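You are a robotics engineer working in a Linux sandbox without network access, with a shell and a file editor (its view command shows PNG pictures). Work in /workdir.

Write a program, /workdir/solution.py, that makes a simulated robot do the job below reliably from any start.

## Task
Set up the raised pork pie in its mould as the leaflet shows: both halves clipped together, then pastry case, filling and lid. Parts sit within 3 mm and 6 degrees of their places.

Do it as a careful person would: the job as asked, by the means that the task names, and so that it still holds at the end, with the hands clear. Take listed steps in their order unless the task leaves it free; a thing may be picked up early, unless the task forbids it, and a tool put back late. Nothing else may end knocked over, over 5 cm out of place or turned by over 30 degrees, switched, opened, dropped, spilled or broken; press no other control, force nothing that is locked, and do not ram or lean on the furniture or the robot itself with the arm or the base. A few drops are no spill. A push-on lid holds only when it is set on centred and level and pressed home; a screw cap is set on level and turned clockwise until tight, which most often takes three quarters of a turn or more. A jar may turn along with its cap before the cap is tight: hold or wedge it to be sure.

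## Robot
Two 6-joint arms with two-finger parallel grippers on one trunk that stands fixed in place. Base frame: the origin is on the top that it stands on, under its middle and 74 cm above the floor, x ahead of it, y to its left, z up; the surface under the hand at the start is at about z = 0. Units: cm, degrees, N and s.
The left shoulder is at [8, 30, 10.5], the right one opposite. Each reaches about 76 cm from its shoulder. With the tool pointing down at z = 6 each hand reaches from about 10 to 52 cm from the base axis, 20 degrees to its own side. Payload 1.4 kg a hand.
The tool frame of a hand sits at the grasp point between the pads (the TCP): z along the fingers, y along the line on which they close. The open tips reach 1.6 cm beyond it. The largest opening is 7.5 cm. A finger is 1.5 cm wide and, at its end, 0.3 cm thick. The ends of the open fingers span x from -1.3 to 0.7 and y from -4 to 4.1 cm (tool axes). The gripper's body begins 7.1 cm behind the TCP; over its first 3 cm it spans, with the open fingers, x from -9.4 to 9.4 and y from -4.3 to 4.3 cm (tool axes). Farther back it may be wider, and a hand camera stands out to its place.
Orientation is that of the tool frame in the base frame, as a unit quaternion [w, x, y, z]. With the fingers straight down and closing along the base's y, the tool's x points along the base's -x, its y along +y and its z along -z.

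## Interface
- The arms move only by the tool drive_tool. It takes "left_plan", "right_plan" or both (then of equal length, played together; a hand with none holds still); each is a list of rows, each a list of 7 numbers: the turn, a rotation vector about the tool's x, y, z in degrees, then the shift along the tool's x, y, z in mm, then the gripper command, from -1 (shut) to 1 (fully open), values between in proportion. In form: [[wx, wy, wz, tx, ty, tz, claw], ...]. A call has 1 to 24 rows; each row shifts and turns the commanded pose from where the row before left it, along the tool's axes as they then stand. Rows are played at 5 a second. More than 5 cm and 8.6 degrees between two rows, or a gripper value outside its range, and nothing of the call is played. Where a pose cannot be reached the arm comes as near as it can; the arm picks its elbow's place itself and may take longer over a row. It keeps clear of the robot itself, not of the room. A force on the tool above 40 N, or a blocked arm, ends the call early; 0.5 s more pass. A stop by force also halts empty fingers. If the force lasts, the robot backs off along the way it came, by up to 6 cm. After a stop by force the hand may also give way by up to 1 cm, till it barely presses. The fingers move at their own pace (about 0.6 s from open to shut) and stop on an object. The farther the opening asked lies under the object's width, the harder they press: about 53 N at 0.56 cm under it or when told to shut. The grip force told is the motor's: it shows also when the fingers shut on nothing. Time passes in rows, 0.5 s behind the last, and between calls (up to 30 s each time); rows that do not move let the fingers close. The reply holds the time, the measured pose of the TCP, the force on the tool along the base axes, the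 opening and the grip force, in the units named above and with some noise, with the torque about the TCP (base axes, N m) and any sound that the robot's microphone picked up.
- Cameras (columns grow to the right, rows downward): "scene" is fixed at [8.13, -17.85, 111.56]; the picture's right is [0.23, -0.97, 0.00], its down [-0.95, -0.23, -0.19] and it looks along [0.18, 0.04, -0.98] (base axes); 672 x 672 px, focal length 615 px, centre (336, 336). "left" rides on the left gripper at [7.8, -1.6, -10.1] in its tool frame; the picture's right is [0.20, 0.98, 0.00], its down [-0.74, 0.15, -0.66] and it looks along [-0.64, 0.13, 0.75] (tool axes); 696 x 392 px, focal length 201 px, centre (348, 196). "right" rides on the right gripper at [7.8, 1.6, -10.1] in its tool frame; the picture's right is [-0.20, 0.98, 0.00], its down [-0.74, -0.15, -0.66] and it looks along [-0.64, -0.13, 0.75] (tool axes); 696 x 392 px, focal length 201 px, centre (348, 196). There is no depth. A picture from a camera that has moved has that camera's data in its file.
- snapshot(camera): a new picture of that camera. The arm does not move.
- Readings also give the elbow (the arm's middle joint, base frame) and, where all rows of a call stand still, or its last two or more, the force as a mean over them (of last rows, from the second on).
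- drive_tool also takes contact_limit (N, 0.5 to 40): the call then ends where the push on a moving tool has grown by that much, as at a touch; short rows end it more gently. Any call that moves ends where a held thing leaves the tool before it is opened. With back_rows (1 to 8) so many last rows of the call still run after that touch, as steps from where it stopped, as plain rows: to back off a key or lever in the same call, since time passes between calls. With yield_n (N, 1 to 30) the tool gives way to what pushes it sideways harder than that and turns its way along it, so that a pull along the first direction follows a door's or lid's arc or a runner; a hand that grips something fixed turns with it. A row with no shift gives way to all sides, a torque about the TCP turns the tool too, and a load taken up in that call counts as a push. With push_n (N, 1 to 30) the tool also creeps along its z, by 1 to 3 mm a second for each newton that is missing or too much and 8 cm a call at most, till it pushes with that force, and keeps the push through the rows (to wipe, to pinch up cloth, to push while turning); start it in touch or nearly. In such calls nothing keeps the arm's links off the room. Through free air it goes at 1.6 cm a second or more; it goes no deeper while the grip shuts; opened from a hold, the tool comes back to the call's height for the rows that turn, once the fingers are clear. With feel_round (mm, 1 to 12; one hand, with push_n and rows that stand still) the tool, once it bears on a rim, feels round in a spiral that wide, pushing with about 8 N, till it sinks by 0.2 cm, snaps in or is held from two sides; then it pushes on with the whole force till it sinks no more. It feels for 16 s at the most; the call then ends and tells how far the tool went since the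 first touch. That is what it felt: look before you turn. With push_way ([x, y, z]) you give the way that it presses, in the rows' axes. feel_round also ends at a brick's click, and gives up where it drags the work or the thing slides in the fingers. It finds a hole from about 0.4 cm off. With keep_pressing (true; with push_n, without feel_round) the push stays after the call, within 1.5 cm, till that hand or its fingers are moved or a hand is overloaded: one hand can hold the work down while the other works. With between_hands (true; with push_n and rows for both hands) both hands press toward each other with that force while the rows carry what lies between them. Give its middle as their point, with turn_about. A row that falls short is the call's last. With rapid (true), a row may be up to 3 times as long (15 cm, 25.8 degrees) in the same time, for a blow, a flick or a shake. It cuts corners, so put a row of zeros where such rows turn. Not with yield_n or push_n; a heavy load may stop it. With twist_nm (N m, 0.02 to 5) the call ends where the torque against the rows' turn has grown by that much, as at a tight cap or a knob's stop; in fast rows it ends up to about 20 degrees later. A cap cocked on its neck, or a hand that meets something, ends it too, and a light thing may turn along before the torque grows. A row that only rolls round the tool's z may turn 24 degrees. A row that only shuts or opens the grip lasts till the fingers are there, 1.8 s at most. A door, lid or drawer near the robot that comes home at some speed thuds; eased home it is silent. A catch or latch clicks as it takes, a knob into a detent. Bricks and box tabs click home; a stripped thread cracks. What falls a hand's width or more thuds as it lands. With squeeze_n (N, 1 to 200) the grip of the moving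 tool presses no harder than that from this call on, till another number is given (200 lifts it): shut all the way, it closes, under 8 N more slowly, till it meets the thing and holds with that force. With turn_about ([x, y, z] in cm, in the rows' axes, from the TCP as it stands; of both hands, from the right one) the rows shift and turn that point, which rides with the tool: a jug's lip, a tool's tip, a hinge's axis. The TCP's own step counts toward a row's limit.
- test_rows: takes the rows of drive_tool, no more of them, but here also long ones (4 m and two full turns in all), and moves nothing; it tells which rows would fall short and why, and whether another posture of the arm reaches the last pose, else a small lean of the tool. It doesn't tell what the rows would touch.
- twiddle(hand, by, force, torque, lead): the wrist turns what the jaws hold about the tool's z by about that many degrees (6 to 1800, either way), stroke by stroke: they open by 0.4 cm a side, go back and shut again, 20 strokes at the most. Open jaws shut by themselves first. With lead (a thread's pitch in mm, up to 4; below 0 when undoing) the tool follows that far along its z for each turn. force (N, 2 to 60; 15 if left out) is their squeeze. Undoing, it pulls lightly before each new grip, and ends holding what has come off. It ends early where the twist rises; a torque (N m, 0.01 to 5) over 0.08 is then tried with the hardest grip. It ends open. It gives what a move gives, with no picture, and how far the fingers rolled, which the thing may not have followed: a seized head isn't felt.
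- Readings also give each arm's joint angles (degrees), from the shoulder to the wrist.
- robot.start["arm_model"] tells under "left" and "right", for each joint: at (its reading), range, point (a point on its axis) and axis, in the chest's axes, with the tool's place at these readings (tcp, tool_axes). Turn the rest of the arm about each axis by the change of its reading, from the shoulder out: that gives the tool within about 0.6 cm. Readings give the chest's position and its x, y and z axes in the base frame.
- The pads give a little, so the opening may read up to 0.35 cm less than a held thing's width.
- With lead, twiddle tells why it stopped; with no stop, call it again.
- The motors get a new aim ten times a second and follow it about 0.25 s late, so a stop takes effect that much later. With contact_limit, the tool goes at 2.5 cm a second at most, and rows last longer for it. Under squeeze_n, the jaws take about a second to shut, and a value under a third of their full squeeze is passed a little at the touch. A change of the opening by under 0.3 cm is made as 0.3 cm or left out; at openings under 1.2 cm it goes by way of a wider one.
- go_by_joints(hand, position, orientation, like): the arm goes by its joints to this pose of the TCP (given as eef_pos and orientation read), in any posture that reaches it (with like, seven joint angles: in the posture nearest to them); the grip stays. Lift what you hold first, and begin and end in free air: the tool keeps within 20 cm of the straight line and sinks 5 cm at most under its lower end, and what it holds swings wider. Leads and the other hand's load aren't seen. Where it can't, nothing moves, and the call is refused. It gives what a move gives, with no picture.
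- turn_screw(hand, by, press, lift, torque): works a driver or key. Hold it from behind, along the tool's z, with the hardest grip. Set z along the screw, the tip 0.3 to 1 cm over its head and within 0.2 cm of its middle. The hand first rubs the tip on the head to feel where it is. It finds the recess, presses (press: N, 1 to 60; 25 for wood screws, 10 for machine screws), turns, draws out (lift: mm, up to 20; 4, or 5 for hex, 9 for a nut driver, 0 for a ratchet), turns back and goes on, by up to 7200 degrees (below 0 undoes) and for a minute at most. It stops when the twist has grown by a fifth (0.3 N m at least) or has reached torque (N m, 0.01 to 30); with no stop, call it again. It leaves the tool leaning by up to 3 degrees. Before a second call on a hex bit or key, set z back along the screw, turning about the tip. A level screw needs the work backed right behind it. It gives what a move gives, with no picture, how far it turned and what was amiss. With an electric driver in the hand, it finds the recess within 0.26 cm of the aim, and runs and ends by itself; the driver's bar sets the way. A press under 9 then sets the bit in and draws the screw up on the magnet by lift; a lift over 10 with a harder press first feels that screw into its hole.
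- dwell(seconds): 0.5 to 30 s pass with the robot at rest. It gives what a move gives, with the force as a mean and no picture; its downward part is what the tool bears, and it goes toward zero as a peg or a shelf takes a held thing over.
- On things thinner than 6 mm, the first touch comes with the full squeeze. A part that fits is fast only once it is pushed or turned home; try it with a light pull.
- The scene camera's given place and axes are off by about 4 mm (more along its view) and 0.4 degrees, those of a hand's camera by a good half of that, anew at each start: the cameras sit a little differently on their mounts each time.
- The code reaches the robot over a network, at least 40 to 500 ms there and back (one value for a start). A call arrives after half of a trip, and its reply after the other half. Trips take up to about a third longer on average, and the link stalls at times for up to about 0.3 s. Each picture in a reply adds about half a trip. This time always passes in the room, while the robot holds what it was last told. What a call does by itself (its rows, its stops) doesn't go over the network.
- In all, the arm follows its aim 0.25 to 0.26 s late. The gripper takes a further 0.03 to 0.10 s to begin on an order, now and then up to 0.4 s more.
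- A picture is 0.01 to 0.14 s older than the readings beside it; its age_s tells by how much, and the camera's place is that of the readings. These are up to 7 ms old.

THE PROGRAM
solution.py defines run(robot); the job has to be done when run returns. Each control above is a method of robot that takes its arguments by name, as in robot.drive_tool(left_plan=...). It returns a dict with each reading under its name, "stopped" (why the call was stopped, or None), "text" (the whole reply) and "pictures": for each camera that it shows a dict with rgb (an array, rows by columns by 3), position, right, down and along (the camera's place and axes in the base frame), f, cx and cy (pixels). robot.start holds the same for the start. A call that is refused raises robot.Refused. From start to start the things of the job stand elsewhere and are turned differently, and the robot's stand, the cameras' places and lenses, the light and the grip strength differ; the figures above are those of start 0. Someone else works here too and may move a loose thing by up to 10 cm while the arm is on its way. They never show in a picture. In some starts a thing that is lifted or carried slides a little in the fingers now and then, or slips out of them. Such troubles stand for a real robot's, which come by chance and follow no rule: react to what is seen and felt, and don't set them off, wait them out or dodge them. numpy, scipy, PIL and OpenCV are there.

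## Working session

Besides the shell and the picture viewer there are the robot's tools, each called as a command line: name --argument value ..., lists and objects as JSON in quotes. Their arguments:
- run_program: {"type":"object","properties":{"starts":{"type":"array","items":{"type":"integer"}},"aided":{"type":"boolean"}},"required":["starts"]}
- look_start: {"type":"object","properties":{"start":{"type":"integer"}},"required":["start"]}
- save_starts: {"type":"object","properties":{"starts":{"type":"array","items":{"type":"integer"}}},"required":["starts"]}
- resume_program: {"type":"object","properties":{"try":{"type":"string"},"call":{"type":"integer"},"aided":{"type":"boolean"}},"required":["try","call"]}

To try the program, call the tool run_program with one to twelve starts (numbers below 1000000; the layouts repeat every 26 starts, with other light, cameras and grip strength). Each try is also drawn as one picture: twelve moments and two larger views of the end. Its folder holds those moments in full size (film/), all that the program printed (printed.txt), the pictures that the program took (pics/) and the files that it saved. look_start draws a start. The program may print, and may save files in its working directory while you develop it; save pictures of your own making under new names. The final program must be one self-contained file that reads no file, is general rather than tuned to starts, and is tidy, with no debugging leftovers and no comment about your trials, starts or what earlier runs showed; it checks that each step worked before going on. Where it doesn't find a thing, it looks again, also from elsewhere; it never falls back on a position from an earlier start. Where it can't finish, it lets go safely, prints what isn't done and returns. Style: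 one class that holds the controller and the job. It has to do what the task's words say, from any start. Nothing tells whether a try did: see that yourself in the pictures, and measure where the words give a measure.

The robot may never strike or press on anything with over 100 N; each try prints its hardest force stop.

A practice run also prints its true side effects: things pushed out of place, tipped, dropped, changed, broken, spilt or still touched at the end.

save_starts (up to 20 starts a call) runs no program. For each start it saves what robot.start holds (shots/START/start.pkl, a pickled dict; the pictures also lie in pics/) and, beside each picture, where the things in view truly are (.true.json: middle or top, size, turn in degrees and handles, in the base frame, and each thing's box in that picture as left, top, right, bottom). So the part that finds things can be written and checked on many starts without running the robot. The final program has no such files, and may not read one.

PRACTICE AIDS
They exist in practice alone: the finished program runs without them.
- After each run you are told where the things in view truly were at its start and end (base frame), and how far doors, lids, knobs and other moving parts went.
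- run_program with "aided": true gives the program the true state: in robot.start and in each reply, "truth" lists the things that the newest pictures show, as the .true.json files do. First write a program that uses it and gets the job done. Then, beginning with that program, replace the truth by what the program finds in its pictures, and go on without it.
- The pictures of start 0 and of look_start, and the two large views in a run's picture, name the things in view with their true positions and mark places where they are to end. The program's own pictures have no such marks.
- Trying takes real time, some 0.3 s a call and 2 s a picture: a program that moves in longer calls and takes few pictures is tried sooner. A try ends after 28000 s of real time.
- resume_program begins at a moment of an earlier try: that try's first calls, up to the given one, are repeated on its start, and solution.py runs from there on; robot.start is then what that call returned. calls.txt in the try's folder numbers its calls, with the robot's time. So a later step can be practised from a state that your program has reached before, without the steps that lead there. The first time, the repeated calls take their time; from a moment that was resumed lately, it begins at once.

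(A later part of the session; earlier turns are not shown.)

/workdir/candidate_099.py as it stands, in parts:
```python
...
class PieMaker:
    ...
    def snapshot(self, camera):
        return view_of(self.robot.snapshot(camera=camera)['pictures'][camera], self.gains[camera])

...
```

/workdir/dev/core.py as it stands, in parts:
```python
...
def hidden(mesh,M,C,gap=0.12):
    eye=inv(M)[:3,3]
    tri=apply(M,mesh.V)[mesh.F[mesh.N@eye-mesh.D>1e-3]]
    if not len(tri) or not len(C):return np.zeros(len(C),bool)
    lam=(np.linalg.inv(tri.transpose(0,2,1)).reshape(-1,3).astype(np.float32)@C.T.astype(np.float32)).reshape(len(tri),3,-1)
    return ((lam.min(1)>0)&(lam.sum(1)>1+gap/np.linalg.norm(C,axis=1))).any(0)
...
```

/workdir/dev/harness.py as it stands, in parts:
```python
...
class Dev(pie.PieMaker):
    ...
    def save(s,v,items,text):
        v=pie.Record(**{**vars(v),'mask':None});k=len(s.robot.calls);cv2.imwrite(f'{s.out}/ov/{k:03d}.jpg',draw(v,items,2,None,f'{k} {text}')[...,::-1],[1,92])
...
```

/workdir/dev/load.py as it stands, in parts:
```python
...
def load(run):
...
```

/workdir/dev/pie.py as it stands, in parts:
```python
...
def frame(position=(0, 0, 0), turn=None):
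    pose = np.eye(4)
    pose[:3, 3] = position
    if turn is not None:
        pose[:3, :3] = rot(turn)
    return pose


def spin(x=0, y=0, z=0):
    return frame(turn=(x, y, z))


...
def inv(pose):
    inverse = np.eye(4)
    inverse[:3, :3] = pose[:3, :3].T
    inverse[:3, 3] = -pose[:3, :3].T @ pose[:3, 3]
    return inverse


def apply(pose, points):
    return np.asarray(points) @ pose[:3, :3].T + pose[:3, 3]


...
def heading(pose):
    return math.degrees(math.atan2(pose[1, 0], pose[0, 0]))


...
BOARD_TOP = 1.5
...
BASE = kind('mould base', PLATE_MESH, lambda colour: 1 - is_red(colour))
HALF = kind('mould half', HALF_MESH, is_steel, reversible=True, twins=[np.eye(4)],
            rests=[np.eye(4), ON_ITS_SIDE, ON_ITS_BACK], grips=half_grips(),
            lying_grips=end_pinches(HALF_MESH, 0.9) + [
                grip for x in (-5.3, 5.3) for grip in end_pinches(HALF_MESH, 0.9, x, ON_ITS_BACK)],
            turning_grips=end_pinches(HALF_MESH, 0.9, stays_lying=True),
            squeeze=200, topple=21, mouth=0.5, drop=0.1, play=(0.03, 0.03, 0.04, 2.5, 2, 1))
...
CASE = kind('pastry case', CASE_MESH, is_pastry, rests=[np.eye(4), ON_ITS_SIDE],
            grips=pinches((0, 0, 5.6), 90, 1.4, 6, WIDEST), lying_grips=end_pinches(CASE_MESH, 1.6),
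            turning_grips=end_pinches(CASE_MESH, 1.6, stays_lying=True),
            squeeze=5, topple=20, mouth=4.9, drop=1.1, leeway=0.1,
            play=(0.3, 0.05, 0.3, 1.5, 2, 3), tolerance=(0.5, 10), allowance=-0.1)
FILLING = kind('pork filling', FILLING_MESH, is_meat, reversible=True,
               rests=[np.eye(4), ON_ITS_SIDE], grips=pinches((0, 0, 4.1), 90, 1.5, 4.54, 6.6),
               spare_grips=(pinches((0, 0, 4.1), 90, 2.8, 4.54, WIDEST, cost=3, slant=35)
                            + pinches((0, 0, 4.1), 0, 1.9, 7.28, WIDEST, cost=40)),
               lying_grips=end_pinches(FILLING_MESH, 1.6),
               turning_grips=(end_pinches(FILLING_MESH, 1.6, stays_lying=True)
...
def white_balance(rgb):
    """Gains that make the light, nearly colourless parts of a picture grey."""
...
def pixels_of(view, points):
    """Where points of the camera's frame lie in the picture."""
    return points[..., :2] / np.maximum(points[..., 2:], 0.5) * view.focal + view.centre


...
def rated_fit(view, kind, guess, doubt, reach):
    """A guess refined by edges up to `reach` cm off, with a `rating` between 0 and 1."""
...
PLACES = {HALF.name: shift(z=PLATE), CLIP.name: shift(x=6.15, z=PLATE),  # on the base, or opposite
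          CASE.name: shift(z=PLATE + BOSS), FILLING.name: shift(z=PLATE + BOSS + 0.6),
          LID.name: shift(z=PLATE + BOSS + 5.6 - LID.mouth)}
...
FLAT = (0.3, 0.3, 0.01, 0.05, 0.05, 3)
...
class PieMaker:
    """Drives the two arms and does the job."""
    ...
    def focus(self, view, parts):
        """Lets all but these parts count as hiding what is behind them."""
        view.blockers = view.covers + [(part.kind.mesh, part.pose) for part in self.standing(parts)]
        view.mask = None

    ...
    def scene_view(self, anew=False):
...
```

View /workdir/runs/099_start2030/film.png

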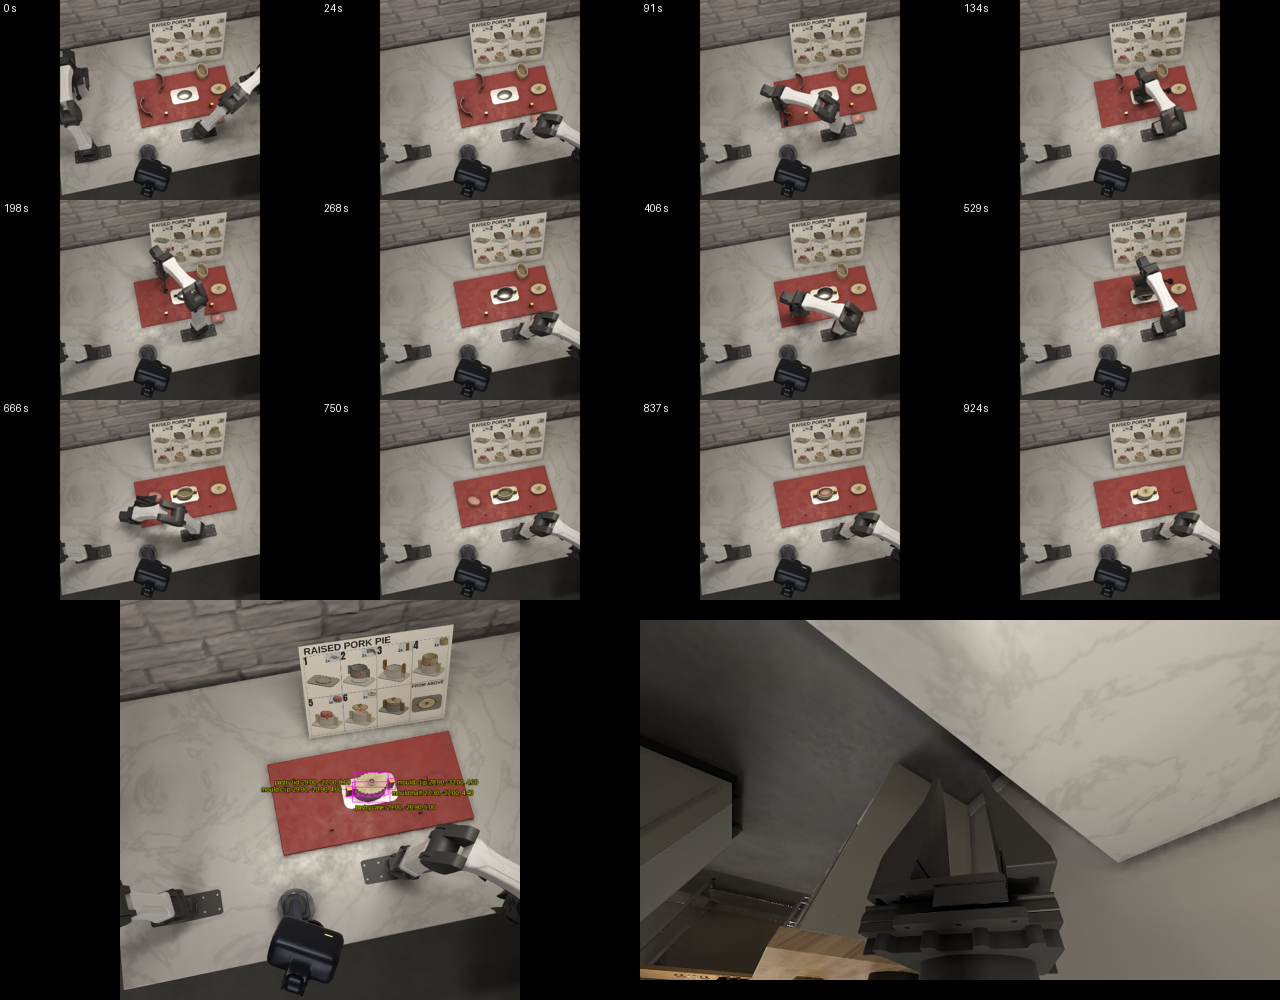

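View /workdir/runs/099_start2033/film.png

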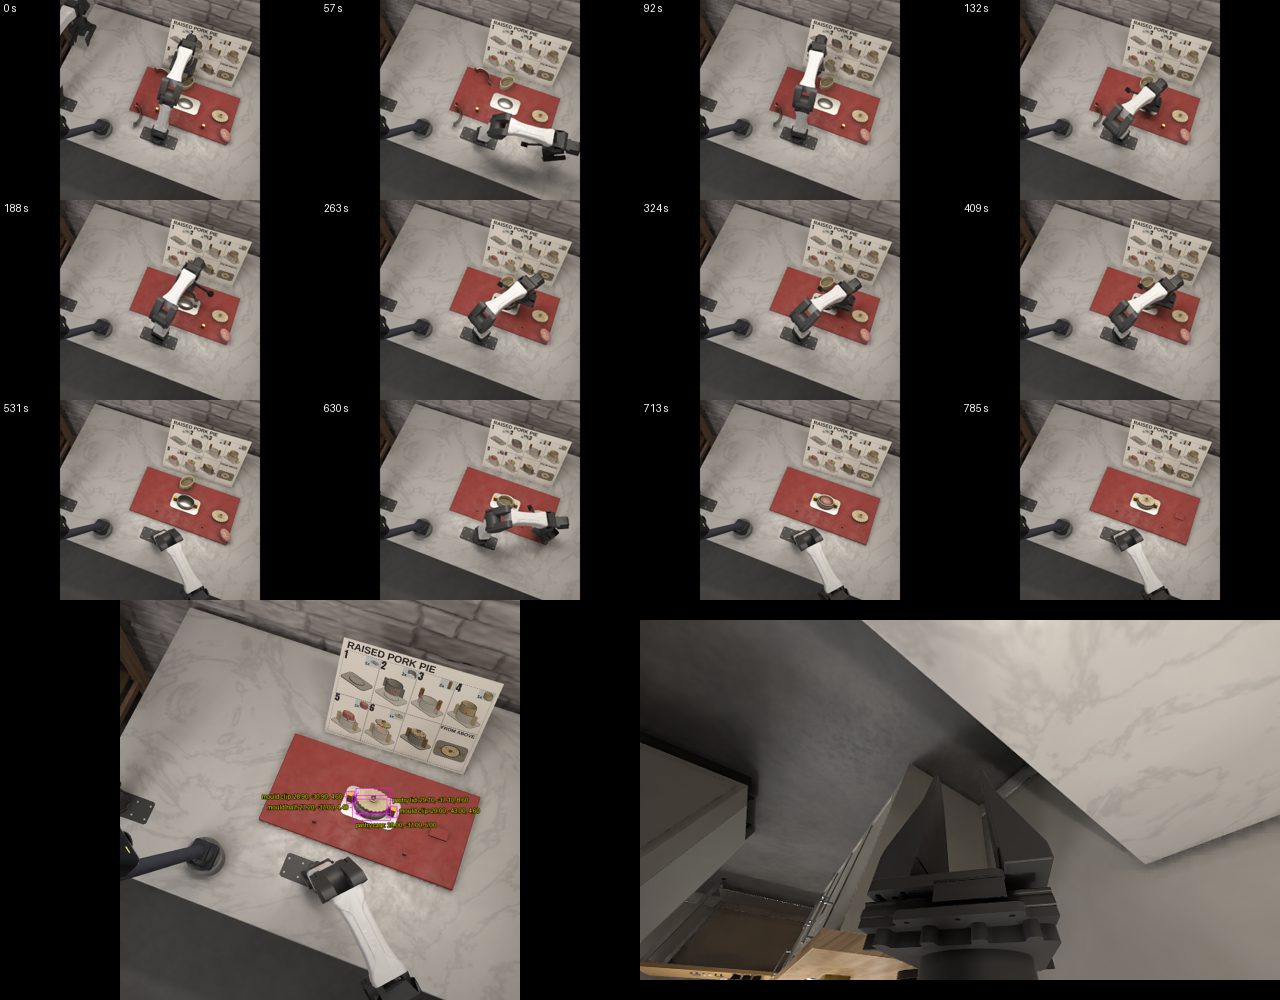

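```bash
cd /workdir && for s in 2024 2025 2026 2027 2028 2029 2030 2031 2032 2033 2034 2035; do echo $s $(ls runs/099_start$s/pics | grep 'scene.png' | tail -5 | tr '\n' ' '); done; grep -n "def inspect" -A60 solution.py | head -120; grep -n "^class \|^def \|^[A-Z_]* = " solution.py | head -150
```

```text
2024 203_scene.png 247_scene.png 277_scene.png 311_scene.png 355_scene.png
2025 256_scene.png 298_scene.png 332_scene.png 384_scene.png 428_scene.png
2026 315_scene.png 432_scene.png 452_scene.png 484_scene.png 527_scene.png
2027 197_scene.png 253_scene.png 286_scene.png 320_scene.png 356_scene.png
2028 184_scene.png 226_scene.png 256_scene.png 294_scene.png 333_scene.png
2029 211_scene.png 263_scene.png 298_scene.png 330_scene.png 376_scene.png
2030 245_scene.png 278_scene.png 298_scene.png 332_scene.png 368_scene.png
2031 189_scene.png 229_scene.png 257_scene.png 294_scene.png 342_scene.png
2032 228_scene.png 249_scene.png 268_scene.png 299_scene.png 336_scene.png
2033 268_scene.png 305_scene.png 330_scene.png 365_scene.png 403_scene.png
2034 224_scene.png 233_scene.png 282_scene.png 318_scene.png 380_scene.png
2035 268_scene.png 313_scene.png 339_scene.png 383_scene.png 436_scene.png
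1406:    def inspect(self, hand, part):
1407-        """Finds a part in a close picture, also if it has been moved or has fallen."""
1408-        sort = part.kind
1409-        at_mould = self.is_at_mould(part) and (part.put_in or sort is not HALF)
1410-        view = self.look(hand, ([self.base] if at_mould else [], FLAT, [NEAR, FAR]))
1411-        self.focus(view, [part])
1412-        found = first = (self.seated_fit(view, part) if at_mould
1413-                         else self.resting_fit(view, sort, [part.pose]))
1414-        searches = [(0.5, lambda: self.search(view, part, part.pose[:3, 3], 3)),
1415-                    (0.4, lambda: at_mould and rated_fit(view, sort, part.pose, LOOSE, 0.6)),
1416-                    (0.5, lambda: at_mould and sort in FOODS and self.askew_fit(
1417-                        view, sort, self.place_near(sort, part.pose), sort.mouth)),
1418-                    (0.4, lambda: self.search(view, part, part.pose[:3, 3], 12))]
1419-        for enough, search in searches:
1420-            other = found.rating < enough and search()
1421-            if other and other.rating > 1.15 * found.rating:
1422-                found = other
1423-        caught = found.rating < 0.4 and not at_mould and self.askew_fit(view, sort, found.pose, 0)
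1424-        if caught and caught.agreement.sum() > 1.3 * found.agreement.sum() * found.tinted:
1425-            found = caught
1426-        if (found.rating < SURE and not caught) or self.is_taken(part, found.pose):
1427-            self.give_up_on(part, 'is not where it was')
1428-        part.pose = found.pose
1429-        if found is not first or not at_mould:
1430-            if sort is CLIP:
1431-                part.pose = self.facing_fit(view, part, part.pose).pose
1432-            self.follow(view, *self.on_its_own(part))
1433-            self.locate(hand, view.pose @ inv(hand.mount))
1434-        return view
1435-
1436-    def is_taken(self, part, pose):
1437-        """Whether what is seen at this pose is the part's twin."""
1438-        return any(norm(apply(pose - twin.pose, part.kind.centre)) < 1
1439-                   for twin in self.standing([part]) if twin.kind is part.kind)
1440-
1441-    def give_up_on(self, part, reason, *guesses):
1442-        """Drops what was taken for a part, so that the next search looks elsewhere first."""
1443-        for pose in (part.pose, *guesses):
1444-            self.mirages.append((part.kind, apply(pose, part.kind.centre)))
1445-        part.pose = None
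1446-        raise Setback(f'the {part.kind.name} {reason}')
1447-
1448-
1449-    # ------------------------------------------------------------ moving
1450-
1451-    @staticmethod
1452-    def rows_through(hand, aims):
1453-        poses = [tool_at(hand.arm, aim) for aim in [hand.aim, *aims]]
1454-        steps = [inv(before) @ after for before, after in zip(poses, poses[1:])]
1455-        claw = 2 * hand.opening / WIDEST - 1
1456-        return [[*rotvec(step).tolist(), *(10 * step[:3, 3]).tolist(), claw] for step in steps]
1457-
1458-    def play(self, hand, aims, **options):
1459-        """Drives a hand through joint aims, a row for each."""
1460-        aims = np.clip(aims, JOINT_LOW + 1, JOINT_HIGH - 1)
1461-        for first in range(0, len(aims), 24):
1462-            rows = self.rows_through(hand, aims[first:first + 24])
1463-            try:
1464-                reply = self.robot.drive_tool(**{hand.side + '_plan': rows}, **options)
1465-            except self.robot.Refused as refusal:
1466-                raise Setback(f'a move was refused: {refusal}') from None
20:UP = np.array([0, 0, 1.0])
23:def rot(vector):
27:def rotvec(pose):
31:def frame(position=(0, 0, 0), turn=None):
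39:def spin(x=0, y=0, z=0):
43:def shift(x=0, y=0, z=0):
47:def inv(pose):
54:def apply(pose, points):
58:def norm(vectors):
62:def unit(vectors):
66:def turned_about(pose, point, turn):
71:def swung(pose, point, start, end):
77:def apart(first, second):
83:def heading(pose):
87:def tilt(pose):
91:def levelled(pose, height):
95:def laid_flat(pose, point):
101:def is_flat(pose):
105:def ramp(value, low, high):
109:def square_grid(half, step):
114:def eased(length, pace, braking):
126:JOINT_LOW = np.array([-140, -80, 28, -88, -88, -118.0])
127:JOINT_HIGH = np.array([140, 110, 170, 88, 88, 118.0])
128:FRICTION = np.array([0.27, 0.5, 0.55, 0.35, 0.3, 0.4])  # how far a joint trails its aim
129:RUN_UP = 0.6  # a joint that sticks makes no turn shorter than this
131:POINTING_DOWN = np.diag([-1.0, 1, -1, 1])
134:def arm_geometry(start, side):
148:def joints_for(arm, pose, stretch=0.0):
171:def links_at(arm, joints):
180:def tool_at(arm, joints):
184:def span_at(arm, joints):
189:def slack(arm, pose):
195:def within_reach(arm, pose, margin=3):
210:def poses_between(arm, start, end, shares):
227:def oval(a, b, z, corners=32):
232:def ovals(*sizes):
236:def rounded(a, b, z, radius):
243:def oblong(x0, x1, y0, y1, z):
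247:def block(x0, x1, y0, y1, z0, z1):
251:def solid(*lofts, crease=35, cue=None, rim_only=False):
285:def squashed(mesh, axis, ratio):
293:def surface_points(mesh, spacing=0.4):
303:def lowest(mesh, pose):
307:def set_on(mesh, pose, height):
312:def redness(colour):
316:def yellowness(colour):
320:def is_red(colour):
324:def is_pastry(colour):
328:def is_meat(colour):
333:def is_brass(colour):
337:def is_steel(colour):
341:def board_border(inside, outside):
346:def plate_border(inside, outside):
350:def meat_border(inside, outside):
355:def finger_border(inside, outside):
359:def half_mesh():
368:def clip_mesh():
376:def lid_mesh():
388:def finger_mesh(side, margin=0.0):
397:FINGERTIPS = np.array([(-0.6, 0, 1.6), (0.45, 0, 1.6)])
398:WIDEST = 7.5  # opening of the fingers
401:def hand_boxes(opening):
414:def box_gap(low, high, points):
420:def self_gap(arm, tool):
432:def clear_of_itself(arm, pose):
442:LEANS = (-10, 0, -20, 10, -30, -45, 20, 32)
445:def pinches(point, across, depth, width, opening, cost=0, leans=LEANS, slant=14):
464:def end_pinches(mesh, depth, x=0.0, rest=ON_ITS_SIDE, stays_lying=False, slant=14):
475:def clip_sides(along, leans, stays_lying):
487:def clip_ends():
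496:def half_grips():
505:def kind(name, mesh, tint, reversible=False, **traits):
526:BOARD_TOP = 1.5
527:BOARD = solid(block(-27.88, 27.88, -13.88, 13.88, 1.49, BOARD_TOP), cue=board_border, rim_only=True)
528:BOARD_ROUGH = solid(block(-28, 28, -14, 14, 0, BOARD_TOP), rim_only=True,
530:FINGERS = {side: finger_mesh(side) for side in (1, -1)}
531:FINGER_COVERS = {side: finger_mesh(side, margin=0.15) for side in (1, -1)}
532:HAND_COVER = solid(block(-9.6, 1.2, -5.6, 5.6, -21, -5.6))
533:UPPER_ARM = solid(block(-3.3, 3.3, -3.3, 3.3, -3.5, 29))
534:FOREARM = solid([oblong(x - half, x + half, -wide, wide, z) for x, half, wide, z in [
536:FOOT = solid([oval(4.7, 4.7, z, 8) for z in (-10.5, 0)])
537:FOOT_PLATE = solid(block(-4, 4, -10.4, 10.4, -10.5, -9.5))
538:POLE = solid([oval(r, r, z, 12) + (x, 0, 0) for x, z, r in [
541:PLATE_MESH = solid([rounded(8, 4.5, z, 2) for z in (0.29, 0.3)], cue=plate_border, rim_only=True)
542:BOSS_MESH = solid(ovals((4.4, 3, 0.3), (4.4, 3, 0.7)), rim_only=True)
544:CASE_MESH = solid(ovals((4.18, 2.78, 0), (4.38, 2.98, 0.2), (4.38, 2.98, 5.6), (4, 2.6, 5.6),
546:FILLING_MESH = solid(ovals((3.09, 1.72, 0), (3.64, 2.27, 0.5), (3.64, 2.27, 3.55),
549:BASE = kind('mould base', PLATE_MESH, lambda colour: 1 - is_red(colour))
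550:HALF = kind('mould half', HALF_MESH, is_steel, reversible=True, twins=[np.eye(4)],
556:FLANGE_GRIPS = [grip for x in (-6.1, 6.1) for grip in pinches((x, 0, 5.2), 90, 1.5, 0.4, 2.6)]
557:CLIP = kind('mould clip', CLIP_MESH, is_brass, twins=[np.eye(4)], tinted=0.3,
566:CASE = kind('pastry case', CASE_MESH, is_pastry, rests=[np.eye(4), ON_ITS_SIDE],
571:FILLING = kind('pork filling', FILLING_MESH, is_meat, reversible=True,
580:LID = kind('pastry lid', lid_mesh(), is_pastry,
588:def white_balance(rgb):
597:def view_of(picture, gains):
610:def pixels_of(view, points):
615:def sample(image, pixels):
621:def hidden_by(mesh, pose, points):
635:def in_sight(view, points, blockers):
649:def outline(view, mesh, pose, step=3.0):
669:def edge_normals(view, pose, points, directions):
676:def nearest_edges(view, pixels, normals, reach, cue):
694:def body(mesh, pose, doubt, pivot=None, start=None):
703:def pixel_rates(view, mover, points, normals):
711:def fit(view, bodies, reaches, camera=None):
760:def tint_share(view, tint, points):
769:def unexplained(view, known, floors):
793:def edge_maps(view, blur):
803:def likely_poses(view, kind, spots, spacing, at_rest, count):
844:def rated_fit(view, kind, guess, doubt, reach):
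855:def colours_on(view, pose, points):
859:def is_pale_brass(colour):
863:def clip_looks(view, pose):
895:PEGS = [shift(13, -9.5, BOARD_TOP), shift(-13, -9.5, BOARD_TOP)]  # on the board, as the clips stand
897:LID_REST = shift(20, -0.5, BOARD_TOP + REST)
898:BOARD_POINTS = np.vstack([surface_points(solid(*pieces), spacing) for spacing, pieces in [
905:FOODS = (CASE, FILLING, LID)
906:PLACES = {HALF.name: shift(z=PLATE), CLIP.name: shift(x=6.15, z=PLATE),  # on the base, or opposite
909:BERTHS = (100, 115, 130)  # bearings at which an arm may be parked
910:RESTING = (0.6, 0.6, 0.03, 0.4, 0.4, 8)  # spreads of a pose: cm along and degrees about x, y, z
911:CLOSE = (0.3, 0.3, 0.04, 1, 1, 4)
912:LOOSE = (0.3, 0.3, 0.3, 4, 4, 4)
913:ASKEW = (1, 1, 1, 12, 12, 12)
914:FLAT = (0.3, 0.3, 0.01, 0.05, 0.05, 3)
915:TURNING = (0.3, 0.3, 0.01, 0.05, 0.05, 10)
916:WIDE = (0.6, 0.6, 0.01, 0.05, 0.05, 5)
917:SNUG = (0.04, 0.04, 0.01, 0.05, 0.05, 0.5)
918:FIXED = np.full(6, 1e-3)
920:EXACT = (1.5, 1, 1)  # edge searches: their reach in pixels, round by round
921:NEAR = (3, 2, 1.5, 1, 1, 1)
922:FAR = (8, 6, 4, *NEAR)
925:class Setback(Exception):
929:class PieMaker:
2460:def run(robot):
```

```bash
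cd /workdir && sed -n 905,909p solution.py; sed -n 844,854p solution.py; cat > dev/t_hidden.py <<'EOF'
"""filling and halves measured in the last scene picture before the lid"""
import sys,glob,json,pickle
from PIL import Image, ImageDraw
from pie import *
np.set_printoptions(precision=2,suppress=True)
class Fake:
    def __init__(s,st):s.start=st
st=pickle.load(open('/workdir/runs/071_start2013/calls.pkl','rb'))[0]
tiles=[]
for run in sys.argv[1:]:
  for d in sorted(glob.glob(f'/workdir/runs/{run}*')):
    fs=sorted(glob.glob(d+'/pics/*scene.png'),key=lambda f:int(f.split('/')[-1].split('_')[0]))
    pair=[]
    for k,f in enumerate(fs[-2:]):
        j=json.load(open(f[:-3]+'json'));j['rgb']=np.array(Image.open(f).convert('RGB'))
        m=PieMaker(Fake(st));m.gains['scene']=white_balance(j['rgb']);m.robot.snapshot=lambda camera:{'pictures':{'scene':j}}
        m.robot_covers=lambda looking=None:[]
        v=m.scene_view(anew=True);m.focus(v,[m.base])
        fits=[rated_fit(v,BASE,m.board@frame((x,y,BOARD_TOP),(0,0,t)),FLAT,.4) for x in(-.6,0,.6) for y in(-.6,0,.6) for t in(0,)]
        b=max(fits,key=lambda f:f.support);b=rated_fit(v,BASE,b.pose,FLAT,.2)
        if k==0:
            out=[]
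            for K,t in((FILLING,0),(CASE,0),(HALF,0),(HALF,180)):
                p=b.pose@spin(z=t)@PLACES[K.name]
                v.blockers=[(CASE.mesh,b.pose@PLACES[CASE.name])] if K is HALF else []
                r=rated_fit(v,K,p,FLAT,.3)
                q=inv(p)@r.pose
                out.append('%s %.2f %.2f %.1f (%.2f)'%(K.name[-7:],q[0,3],q[1,3],heading(q),r.support))
            print(d[-4:],' | '.join(out))
        c=pixels_of(v,apply(b.pose,np.array([[0,0,3.]])))
        c=np.array(c[0] if isinstance(c,tuple) else c).ravel()[:2].astype(int)
        im=Image.fromarray(j['rgb']).crop((c[0]-52,c[1]-36,c[0]+52,c[1]+36)).resize((364,252),Image.BICUBIC)
        ImageDraw.Draw(im).text((3,3),d[-4:],fill=(255,255,0))
        tiles.append(im)
W=4
M=Image.new('RGB',(364*W,252*((len(tiles)+W-1)//W)))
for i,t in enumerate(tiles):M.paste(t,(364*(i%W),252*(i//W)))
M.save('/tmp/hidden.png')
EOF
cd dev && OMP_NUM_THREADS=1 python3 t_hidden.py 099
```

```text
FOODS = (CASE, FILLING, LID)
PLACES = {HALF.name: shift(z=PLATE), CLIP.name: shift(x=6.15, z=PLATE),  # on the base, or opposite
          CASE.name: shift(z=PLATE + BOSS), FILLING.name: shift(z=PLATE + BOSS + 0.6),
          LID.name: shift(z=PLATE + BOSS + 5.6 - LID.mouth)}
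BERTHS = (100, 115, 130)  # bearings at which an arm may be parked
def rated_fit(view, kind, guess, doubt, reach):
    """A guess refined by edges up to `reach` cm off, with a `rating` between 0 and 1."""
    scale = view.focal / norm(guess[:3, 3] - view.pose[:3, 3])
    found = body(kind.mesh, guess, doubt)
    fit(view, [found], np.maximum(1, reach * scale * np.array([1, 0.7, 0.5, 0.3, 0.15, 0])))
    inner = apply(found.pose, kind.mesh.middle + 0.92 * (kind.points[::7] - kind.mesh.middle))
    found.tinted = min(1, tint_share(view, kind.tint, inner) / kind.tinted)
    found.rating = found.support * min(1, found.shown / 0.6) * found.tinted
    return found


2024 filling -0.05 -0.13 -0.1 (0.32) | ry case -0.06 0.03 0.4 (0.66) | ld half 0.02 -0.05 1.8 (0.39) | ld half 0.04 0.24 -0.3 (0.53)
2025 filling 0.17 -0.16 -0.2 (0.27) | ry case 0.04 0.03 -1.7 (0.66) | ld half -0.08 -0.12 1.3 (0.49) | ld half 0.15 0.08 -0.4 (0.58)
2026 filling -0.05 -0.08 0.6 (0.36) | ry case -0.01 0.11 2.8 (0.70) | ld half 0.07 0.16 0.4 (0.54) | ld half 0.13 0.12 1.6 (0.64)
2027 filling -0.12 0.06 0.3 (0.25) | ry case 0.14 -0.03 0.1 (0.69) | ld half 0.13 0.11 -0.9 (0.49) | ld half 0.01 0.17 1.4 (0.66)
2028 filling -0.15 -0.27 0.4 (0.30) | ry case -0.00 -0.03 1.4 (0.64) | ld half 0.04 0.12 -0.4 (0.51) | ld half 0.15 0.21 1.7 (0.64)
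2029 filling -0.11 -0.14 0.1 (0.28) | ry case 0.02 0.14 0.6 (0.63) | ld half -0.12 -0.30 0.3 (0.35) | ld half 0.00 0.11 0.7 (0.48)
2030 filling -0.02 -0.30 0.3 (0.27) | ry case -0.01 -0.01 1.1 (0.65) | ld half 0.05 0.15 0.1 (0.50) | ld half 0.11 0.13 0.0 (0.55)
2031 filling 0.10 -0.26 -0.6 (0.35) | ry case 0.01 -0.06 -1.1 (0.68) | ld half 0.18 -0.10 -0.6 (0.50) | ld half -0.08 0.02 0.5 (0.58)
2032 filling -0.15 -0.02 0.1 (0.25) | ry case 0.04 -0.08 0.2 (0.67) | ld half 0.08 0.11 0.3 (0.47) | ld half 0.05 0.19 1.7 (0.63)
2033 filling 0.09 -0.15 -0.0 (0.22) | ry case -0.00 0.02 -0.6 (0.64) | ld half 0.13 0.09 0.1 (0.52) | ld half -0.09 0.11 2.3 (0.56)
2034 filling -0.06 -0.16 -0.4 (0.32) | ry case -0.05 0.13 -1.7 (0.64) | ld half 0.07 0.03 -1.4 (0.54) | ld half 0.06 0.15 -0.0 (0.65)
2035 filling 0.10 -0.22 0.3 (0.23) | ry case 0.05 -0.09 -0.8 (0.58) | ld half -0.01 -0.14 1.2 (0.35) | ld half 0.05 0.19 -0.6 (0.55)
```

View /tmp/hidden.png

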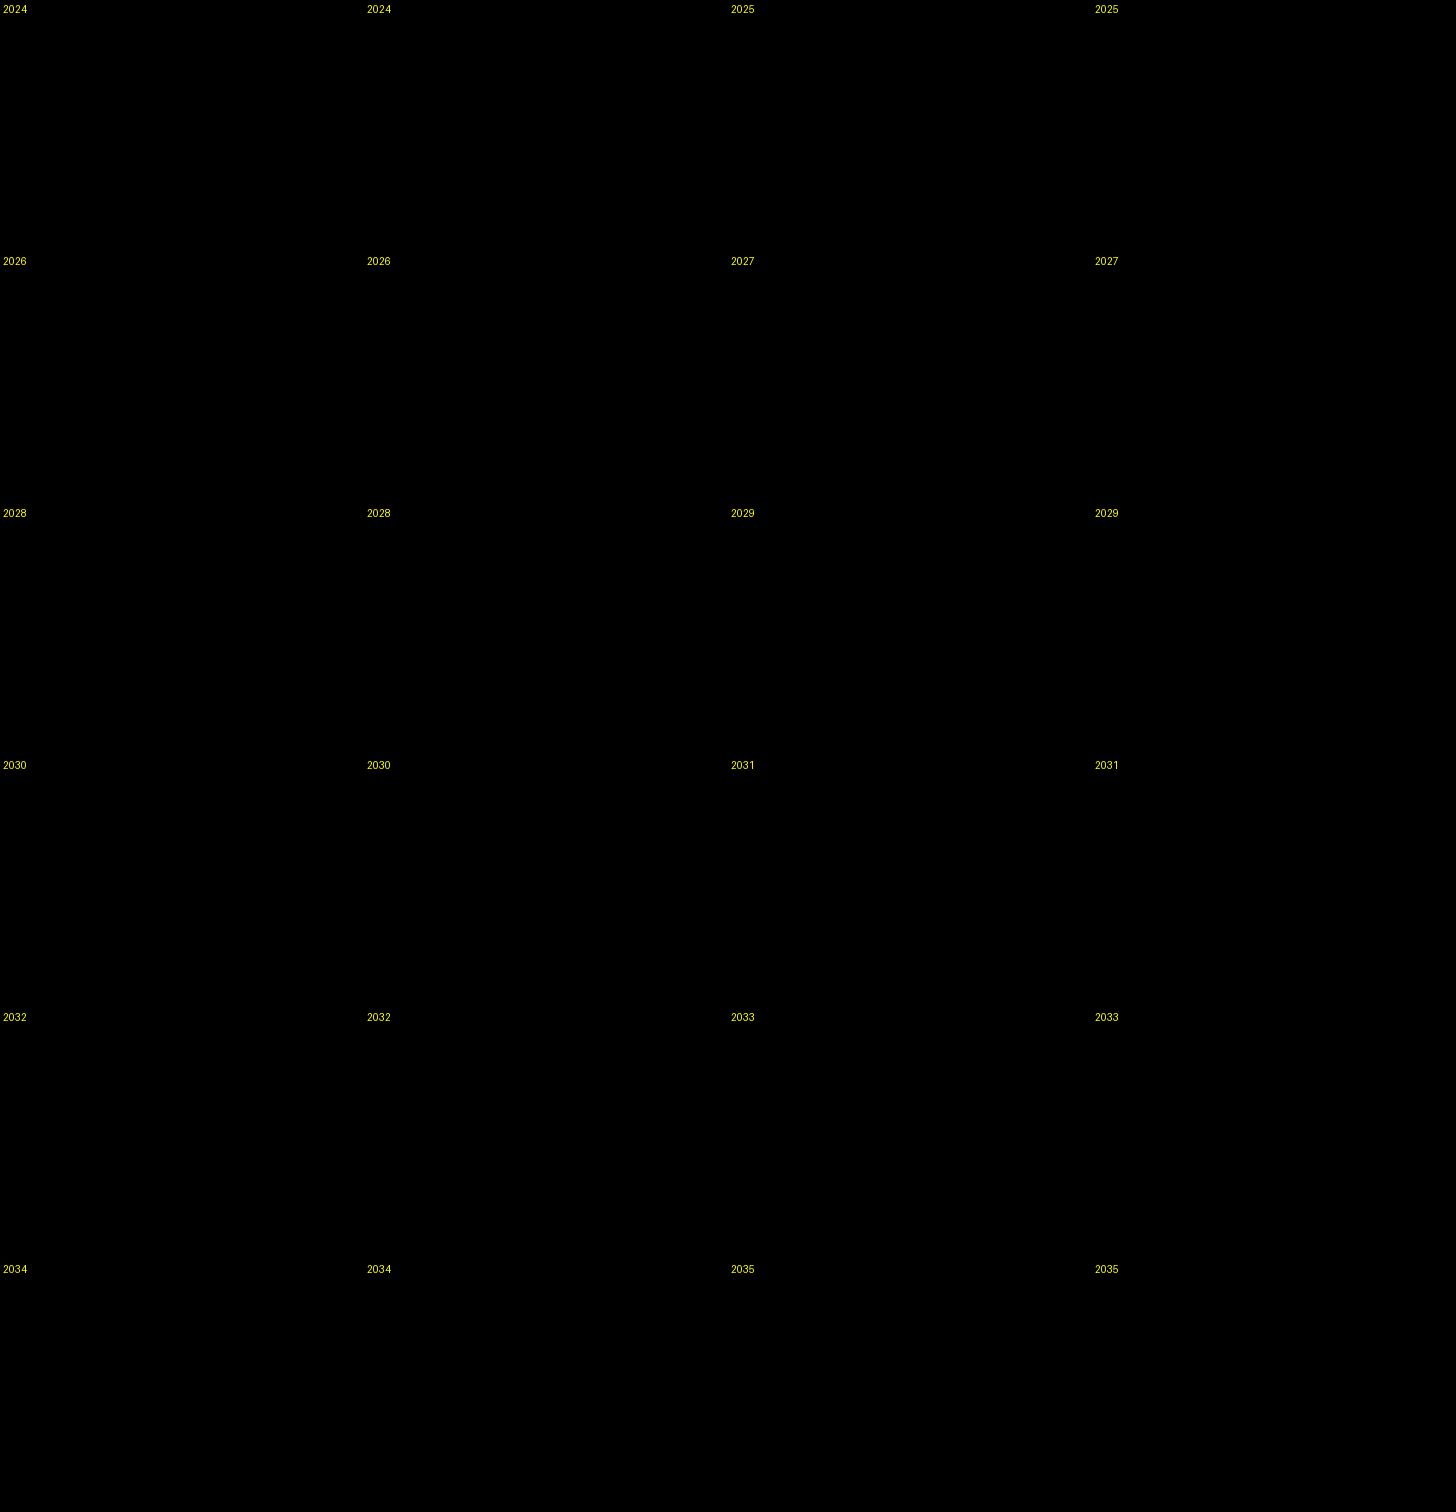

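```bash
cd /workdir && for s in 2024 2027 2028 2029 2030 2031 2032 2033; do echo $s; grep -n 'scene' runs/099_start$s/calls.txt | tail -2 | cut -c1-100; done; tail -22 runs/099_start2030/calls.txt | cut -c1-110; cat shots/0/pics/000_scene.true.json | head -40
```

```text
2024
2027
2028
2029
2030
2031
2032
2033
303 870.7 s snapshot
304 877.1 s drive_tool
305 879.5 s drive_tool
306 880.8 s go_by_joints
307 881.4 s snapshot
308 885.2 s drive_tool
309 885.8 s snapshot
310 890.1 s drive_tool
311 890.5 s snapshot
312 893.5 s drive_tool
313 894.0 s snapshot
314 897.6 s drive_tool
315 899.5 s drive_tool
316 902.6 s drive_tool
317 905.4 s drive_tool
318 907.6 s drive_tool
319 911.7 s drive_tool
320 912.2 s snapshot
321 918.7 s drive_tool
322 922.2 s drive_tool
323 923.4 s go_by_joints
324 923.9 s snapshot
{"time_s": 0.0, "things": [{"name": "mould half", "centre": [28.0, -5.2, 4.1], "size": [13.2, 3.3, 5.2], "yaw": -19.0, "tilt": 0, "foot_top_z": [1.5, 6.7], "box": [276, 299, 319, 367]}, {"name": "mould half", "centre": [44.2, -12.6, 4.1], "size": [13.2, 3.3, 5.2], "yaw": 18.0, "tilt": 0, "foot_top_z": [1.5, 6.7], "box": [342, 214, 365, 291]}, {"name": "mould clip", "centre": [24.5, -14.0, 4.3], "size": [1.6, 1.2, 5.6], "yaw": -90.0, "tilt": 0, "foot_top_z": [1.5, 7.1], "box": [330, 352, 340, 366]}, {"name": "mould clip", "centre": [24.5, -40.0, 4.3], "size": [1.6, 1.2, 5.6], "yaw": -90.0, "tilt": 0, "foot_top_z": [1.5, 7.1], "box": [472, 386, 489, 398]}, {"name": "pastry case", "centre": [45.8, -46.5, 4.3], "size": [8.8, 6.0, 5.6], "yaw": 142.0, "tilt": 0, "foot_top_z": [1.5, 7.1], "box": [512, 262, 564, 308]}, {"name": "pork filling", "centre": [16.8, -48.5, 2.3], "size": [7.4, 4.6, 4.1], "yaw": 92.0, "tilt": 90, "foot_top_z": [-0.4, 5.0], "box": [497, 432, 518, 440]}, {"name":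 "pastry lid", "centre": [33.5, -47.0, 3.7], "size": [9.2, 6.4, 2.8], "yaw": -90.0, "tilt": 0, "foot_top_z": [2.3, 5.1], "box": [501, 334, 553, 372]}, {"name": "mould base", "centre": [34.0, -27.0, 1.9], "size": [16.0, 9.0, 0.7], "yaw": -90.0, "tilt": 0, "foot_top_z": [1.5, 2.2], "box": [370, 296, 462, 358]}, {"name": "red prep board", "centre": [34.0, -27.0, 1.8], "size": [56.0, 28.0, 3.5], "yaw": -90.0, "tilt": 0, "foot_top_z": [0.0, 3.5], "box": [249, 224, 579, 432]}]}
```

```bash
cd /workdir && sed -n 610,614p solution.py; sed -i 's/c=pixels_of(v,apply(b.pose,np.array(\[\[0,0,3.\]\])))/P=apply(b.pose,np.array([0,0,3.]))-np.array(j["position"]);c=np.array([P@j["right"],P@j["down"]])\/(P@j["along"])*j["f"]+336/' dev/t_hidden.py; sed -n 597,609p solution.py; cd dev && OMP_NUM_THREADS=1 python3 t_hidden.py 099 >/dev/null; cd ..; for s in 2024 2027 2028 2029 2030 2031 2032 2033; do f=$(ls runs/099_start$s/pics/*scene.json | tail -2 | head -1); echo $s $(cat $f | tr -d '\n' | cut -c1-400); grep -B1 -A1 go_by_joints runs/099_start$s/calls.txt | grep go_by | tail -7 | tr '\n' ';'; echo; done
```

```text
def pixels_of(view, points):
    """Where points of the camera's frame lie in the picture."""
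    return points[..., :2] / np.maximum(points[..., 2:], 0.5) * view.focal + view.centre


def view_of(picture, gains):
    """A picture with its camera.

    `riders` (in the camera's frame) and `blockers` hide what is behind them; a `mask` does, too.
    """
    pose = frame(picture['position'])
    u, _, w = np.linalg.svd(np.array([picture['right'], picture['down'], picture['along']]).T)
    pose[:3, :3] = u @ w
    image = cv2.GaussianBlur(picture['rgb'].astype(np.float32) * gains, (0, 0), 0.6)
    return Record(pose=pose, focal=picture['f'], image=image, riders=[], blockers=[], mask=None,
                  centre=np.array([picture['cx'], picture['cy']]) - 0.5)


2024 {"position": [-38.8, 58.27, 100.75], "right": [-0.7883, -0.6153, 0.0], "down": [-0.3973, 0.509, -0.7636], "along": [0.4699, -0.602, -0.6456], "f": 923.2, "cx": 336.0, "cy": 336.0, "age_s": 0.049}
241 632.9 s go_by_joints;245 644.8 s go_by_joints;257 670.8 s go_by_joints;273 705.0 s go_by_joints;277 716.5 s go_by_joints;290 744.2 s go_by_joints;315 795.6 s go_by_joints;
2027 {"position": [1.94, 12.96, 109.25], "right": [-0.6393, -0.769, 0.0], "down": [-0.6908, 0.5742, -0.4394], "along": [0.3379, -0.2809, -0.8983], "f": 699.8, "cx": 336.0, "cy": 336.0, "age_s": 0.02}
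248 562.9 s go_by_joints;252 576.6 s go_by_joints;265 605.3 s go_by_joints;280 632.8 s go_by_joints;284 642.0 s go_by_joints;296 664.0 s go_by_joints;315 700.4 s go_by_joints;
2028 {"position": [5.99, 6.81, 108.05], "right": [-0.534, -0.8455, 0.0], "down": [-0.7898, 0.4988, -0.357], "along": [0.3018, -0.1906, -0.9341], "f": 694.8, "cx": 336.0, "cy": 336.0, "age_s": 0.038}
221 513.2 s go_by_joints;225 523.5 s go_by_joints;240 553.8 s go_by_joints;257 584.6 s go_by_joints;261 593.0 s go_by_joints;273 615.4 s go_by_joints;294 653.6 s go_by_joints;
2029 {"position": [-6.27, 16.57, 97.34], "right": [-0.5936, -0.8047, 0.0], "down": [-0.7498, 0.5531, -0.3632], "along": [0.2923, -0.2156, -0.9317], "f": 719.8, "cx": 336.0, "cy": 336.0, "age_s": 0.083}
260 672.6 s go_by_joints;264 691.0 s go_by_joints;276 717.4 s go_by_joints;291 749.1 s go_by_joints;295 768.1 s go_by_joints;307 795.7 s go_by_joints;335 850.0 s go_by_joints;
2030 {"position": [-12.81, -4.65, 144.0], "right": [-0.193, -0.9812, 0.0], "down": [-0.9397, 0.1848, -0.2879], "along": [0.2825, -0.0556, -0.9577], "f": 857.4, "cx": 336.0, "cy": 336.0, "age_s": 0.082}
256 749.7 s go_by_joints;260 765.7 s go_by_joints;272 796.0 s go_by_joints;288 836.6 s go_by_joints;292 847.9 s go_by_joints;306 880.8 s go_by_joints;323 923.4 s go_by_joints;
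2031 {"position": [-3.92, -49.51, 135.81], "right": [0.7058, -0.7084, 0.0], "down": [-0.6626, -0.6602, -0.3538], "along": [0.2506, 0.2497, -0.9353], "f": 923.2, "cx": 336.0, "cy": 336.0, "age_s": 0.034}
222 596.2 s go_by_joints;226 605.9 s go_by_joints;239 638.5 s go_by_joints;257 677.7 s go_by_joints;261 689.1 s go_by_joints;274 716.8 s go_by_joints;303 771.4 s go_by_joints;
2032 {"position": [6.75, 15.41, 106.04], "right": [-0.7344, -0.6787, 0.0], "down": [-0.6151, 0.6655, -0.4229], "along": [0.287, -0.3105, -0.9062], "f": 726.5, "cx": 336.0, "cy": 336.0, "age_s": 0.017}
232 558.4 s go_by_joints;236 573.1 s go_by_joints;248 600.0 s go_by_joints;261 625.9 s go_by_joints;265 634.9 s go_by_joints;277 659.1 s go_by_joints;296 697.0 s go_by_joints;
2033 {"position": [-18.75, -39.77, 146.41], "right": [0.358, -0.9337, 0.0], "down": [-0.885, -0.3393, -0.3188], "along": [0.2976, 0.1141, -0.9478], "f": 923.2, "cx": 336.0, "cy": 336.0, "age_s": 0.061}
291 646.5 s go_by_joints;295 655.1 s go_by_joints;308 681.0 s go_by_joints;325 712.5 s go_by_joints;329 721.9 s go_by_joints;341 744.7 s go_by_joints;362 784.4 s go_by_joints;
```

```bash
cd /workdir && cmp solution.py candidate_099.py && cat > solution.py <<'EOF'
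def run(robot):
    reply = robot.snapshot(camera='scene')
    truth = reply['truth']
    for thing in (truth['things'] if isinstance(truth, dict) and 'things' in truth else truth):
        print(thing['name'], thing.get('centre'), thing.get('yaw'), 'tilt', thing.get('tilt'))
EOF
```

```text
(no output)
```

View /tmp/hidden.png

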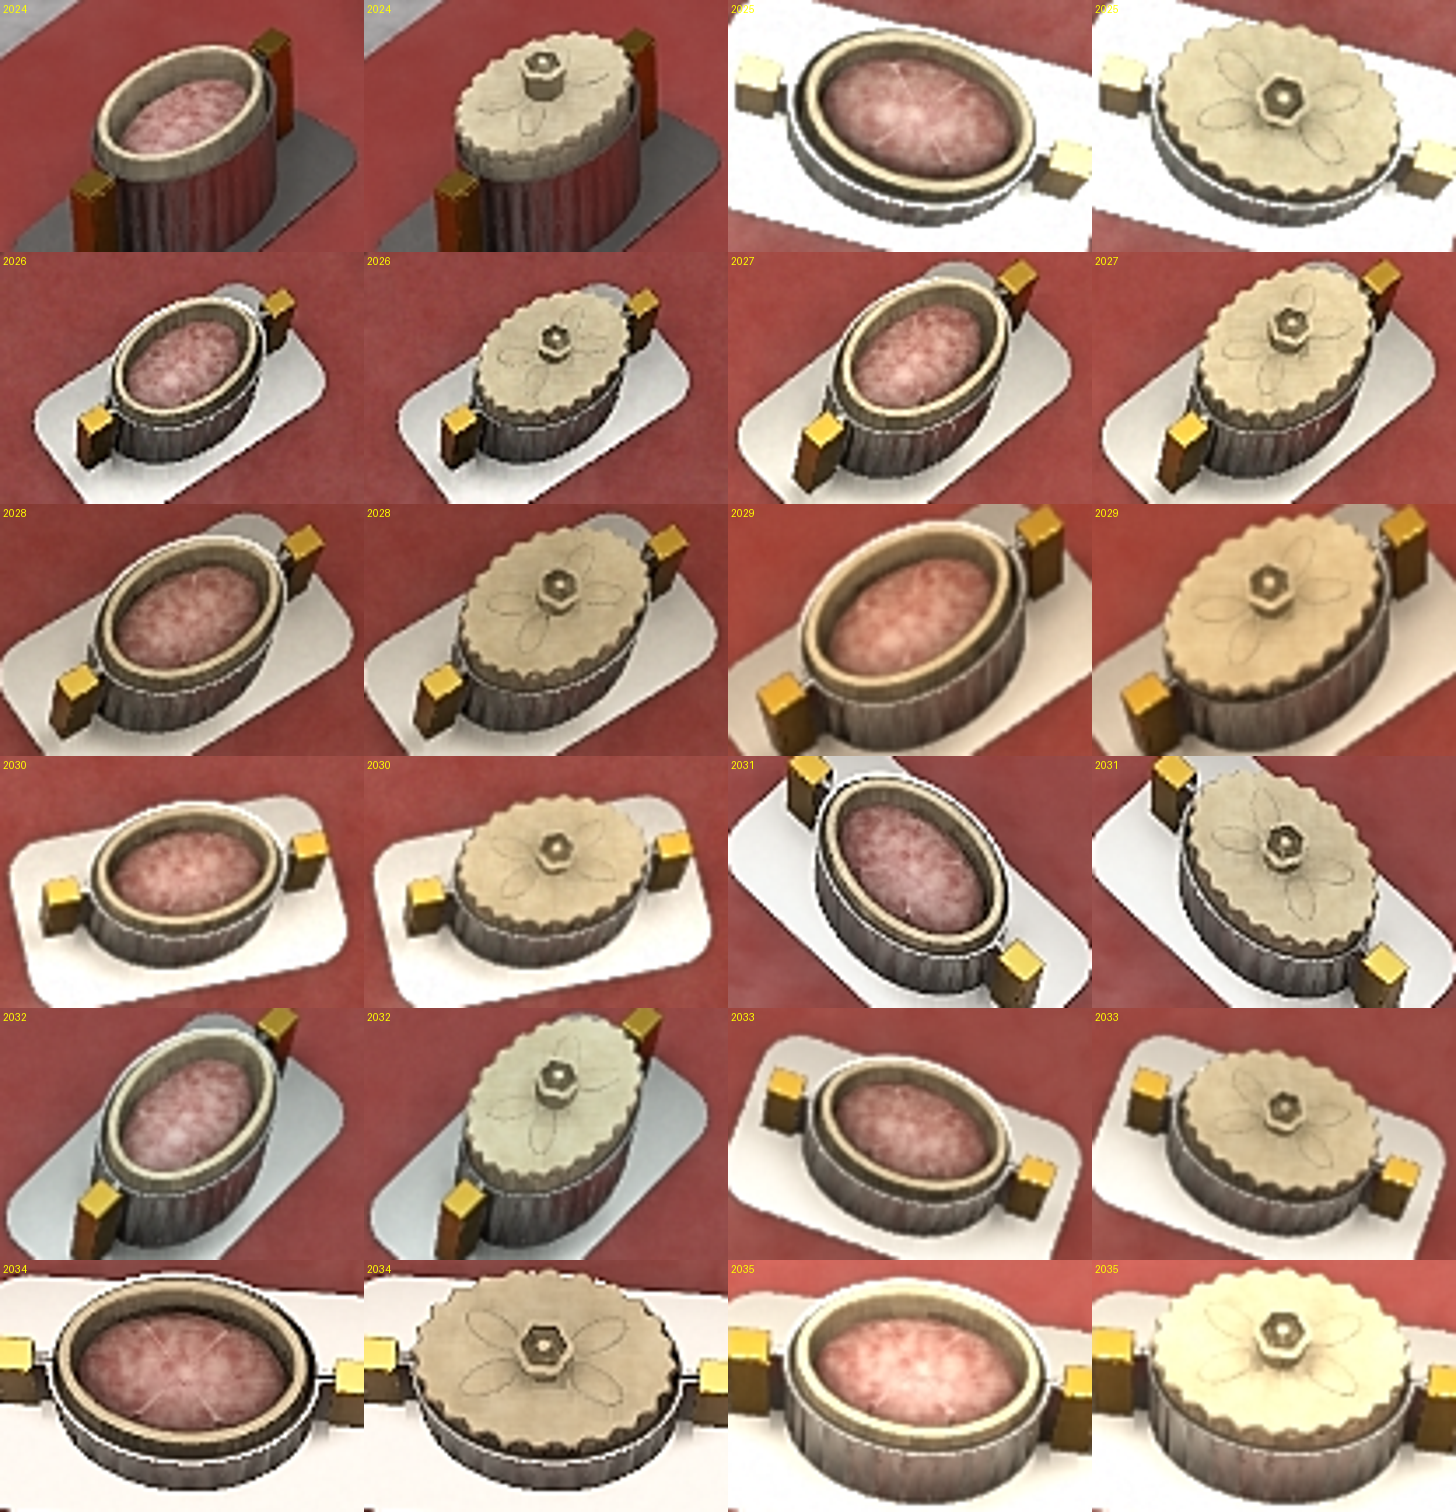

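resume_program --try "099_start2027" --call 280 --aided true

```text
start 2027: the program ran to its end; ended at 633 s after 1 calls; force stops 0; side effects: none; picture: runs/100_start2027/film.png
truly, at the start (base frame, cm): mould half middle [28.4, -7.4, 4.1], turned 82.0 degrees; mould half middle [36.7, -13.0, 4.1], turned -90.0 degrees; mould clip middle [19.5, -19.0, 4.3], turned -90.0 degrees; mould clip middle [19.5, -45.0, 4.3], turned -90.0 degrees; pastry case middle [40.5, -53.8, 4.3], turned 42.0 degrees; pork filling middle [10.8, -45.5, 2.3], turned 100.0 degrees; pastry lid middle [28.5, -52.0, 3.7], turned -90.0 degrees; mould base middle [29.0, -32.0, 1.9], turned -90.0 degrees; red prep board middle [29.0, -32.0, 1.8], turned -90.0 degrees
truly, at the end (base frame, cm): mould half middle [30.6, -32.1, 4.4], turned -90.0 degrees; mould half middle [27.3, -32.0, 4.4], turned 90.0 degrees; mould clip middle [29.0, -25.9, 4.6], turned 90.0 degrees; mould clip middle [28.9, -38.3, 4.6], turned -91.0 degrees; pastry case middle [29.0, -32.1, 5.0], turned -91.0 degrees; pork filling middle [29.1, -32.0, 4.8], turned 91.0 degrees; pastry lid middle [28.5, -52.0, 3.7], turned -90.0 degrees
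mould half [30.6, -32.1, 4.4] -90.0 tilt 0
mould half [27.3, -32.0, 4.4] 90.0 tilt 0
mould clip [29.0, -25.9, 4.6] 90.0 tilt 0
mould clip [28.9, -38.3, 4.6] -91.0 tilt 0
pastry case [29.0, -32.1, 5.0] -91.0 tilt 0
pork filling [29.1, -32.0, 4.8] 91.0 tilt 0
pastry lid [28.5, -52.0, 3.7] -90.0 tilt 0
```

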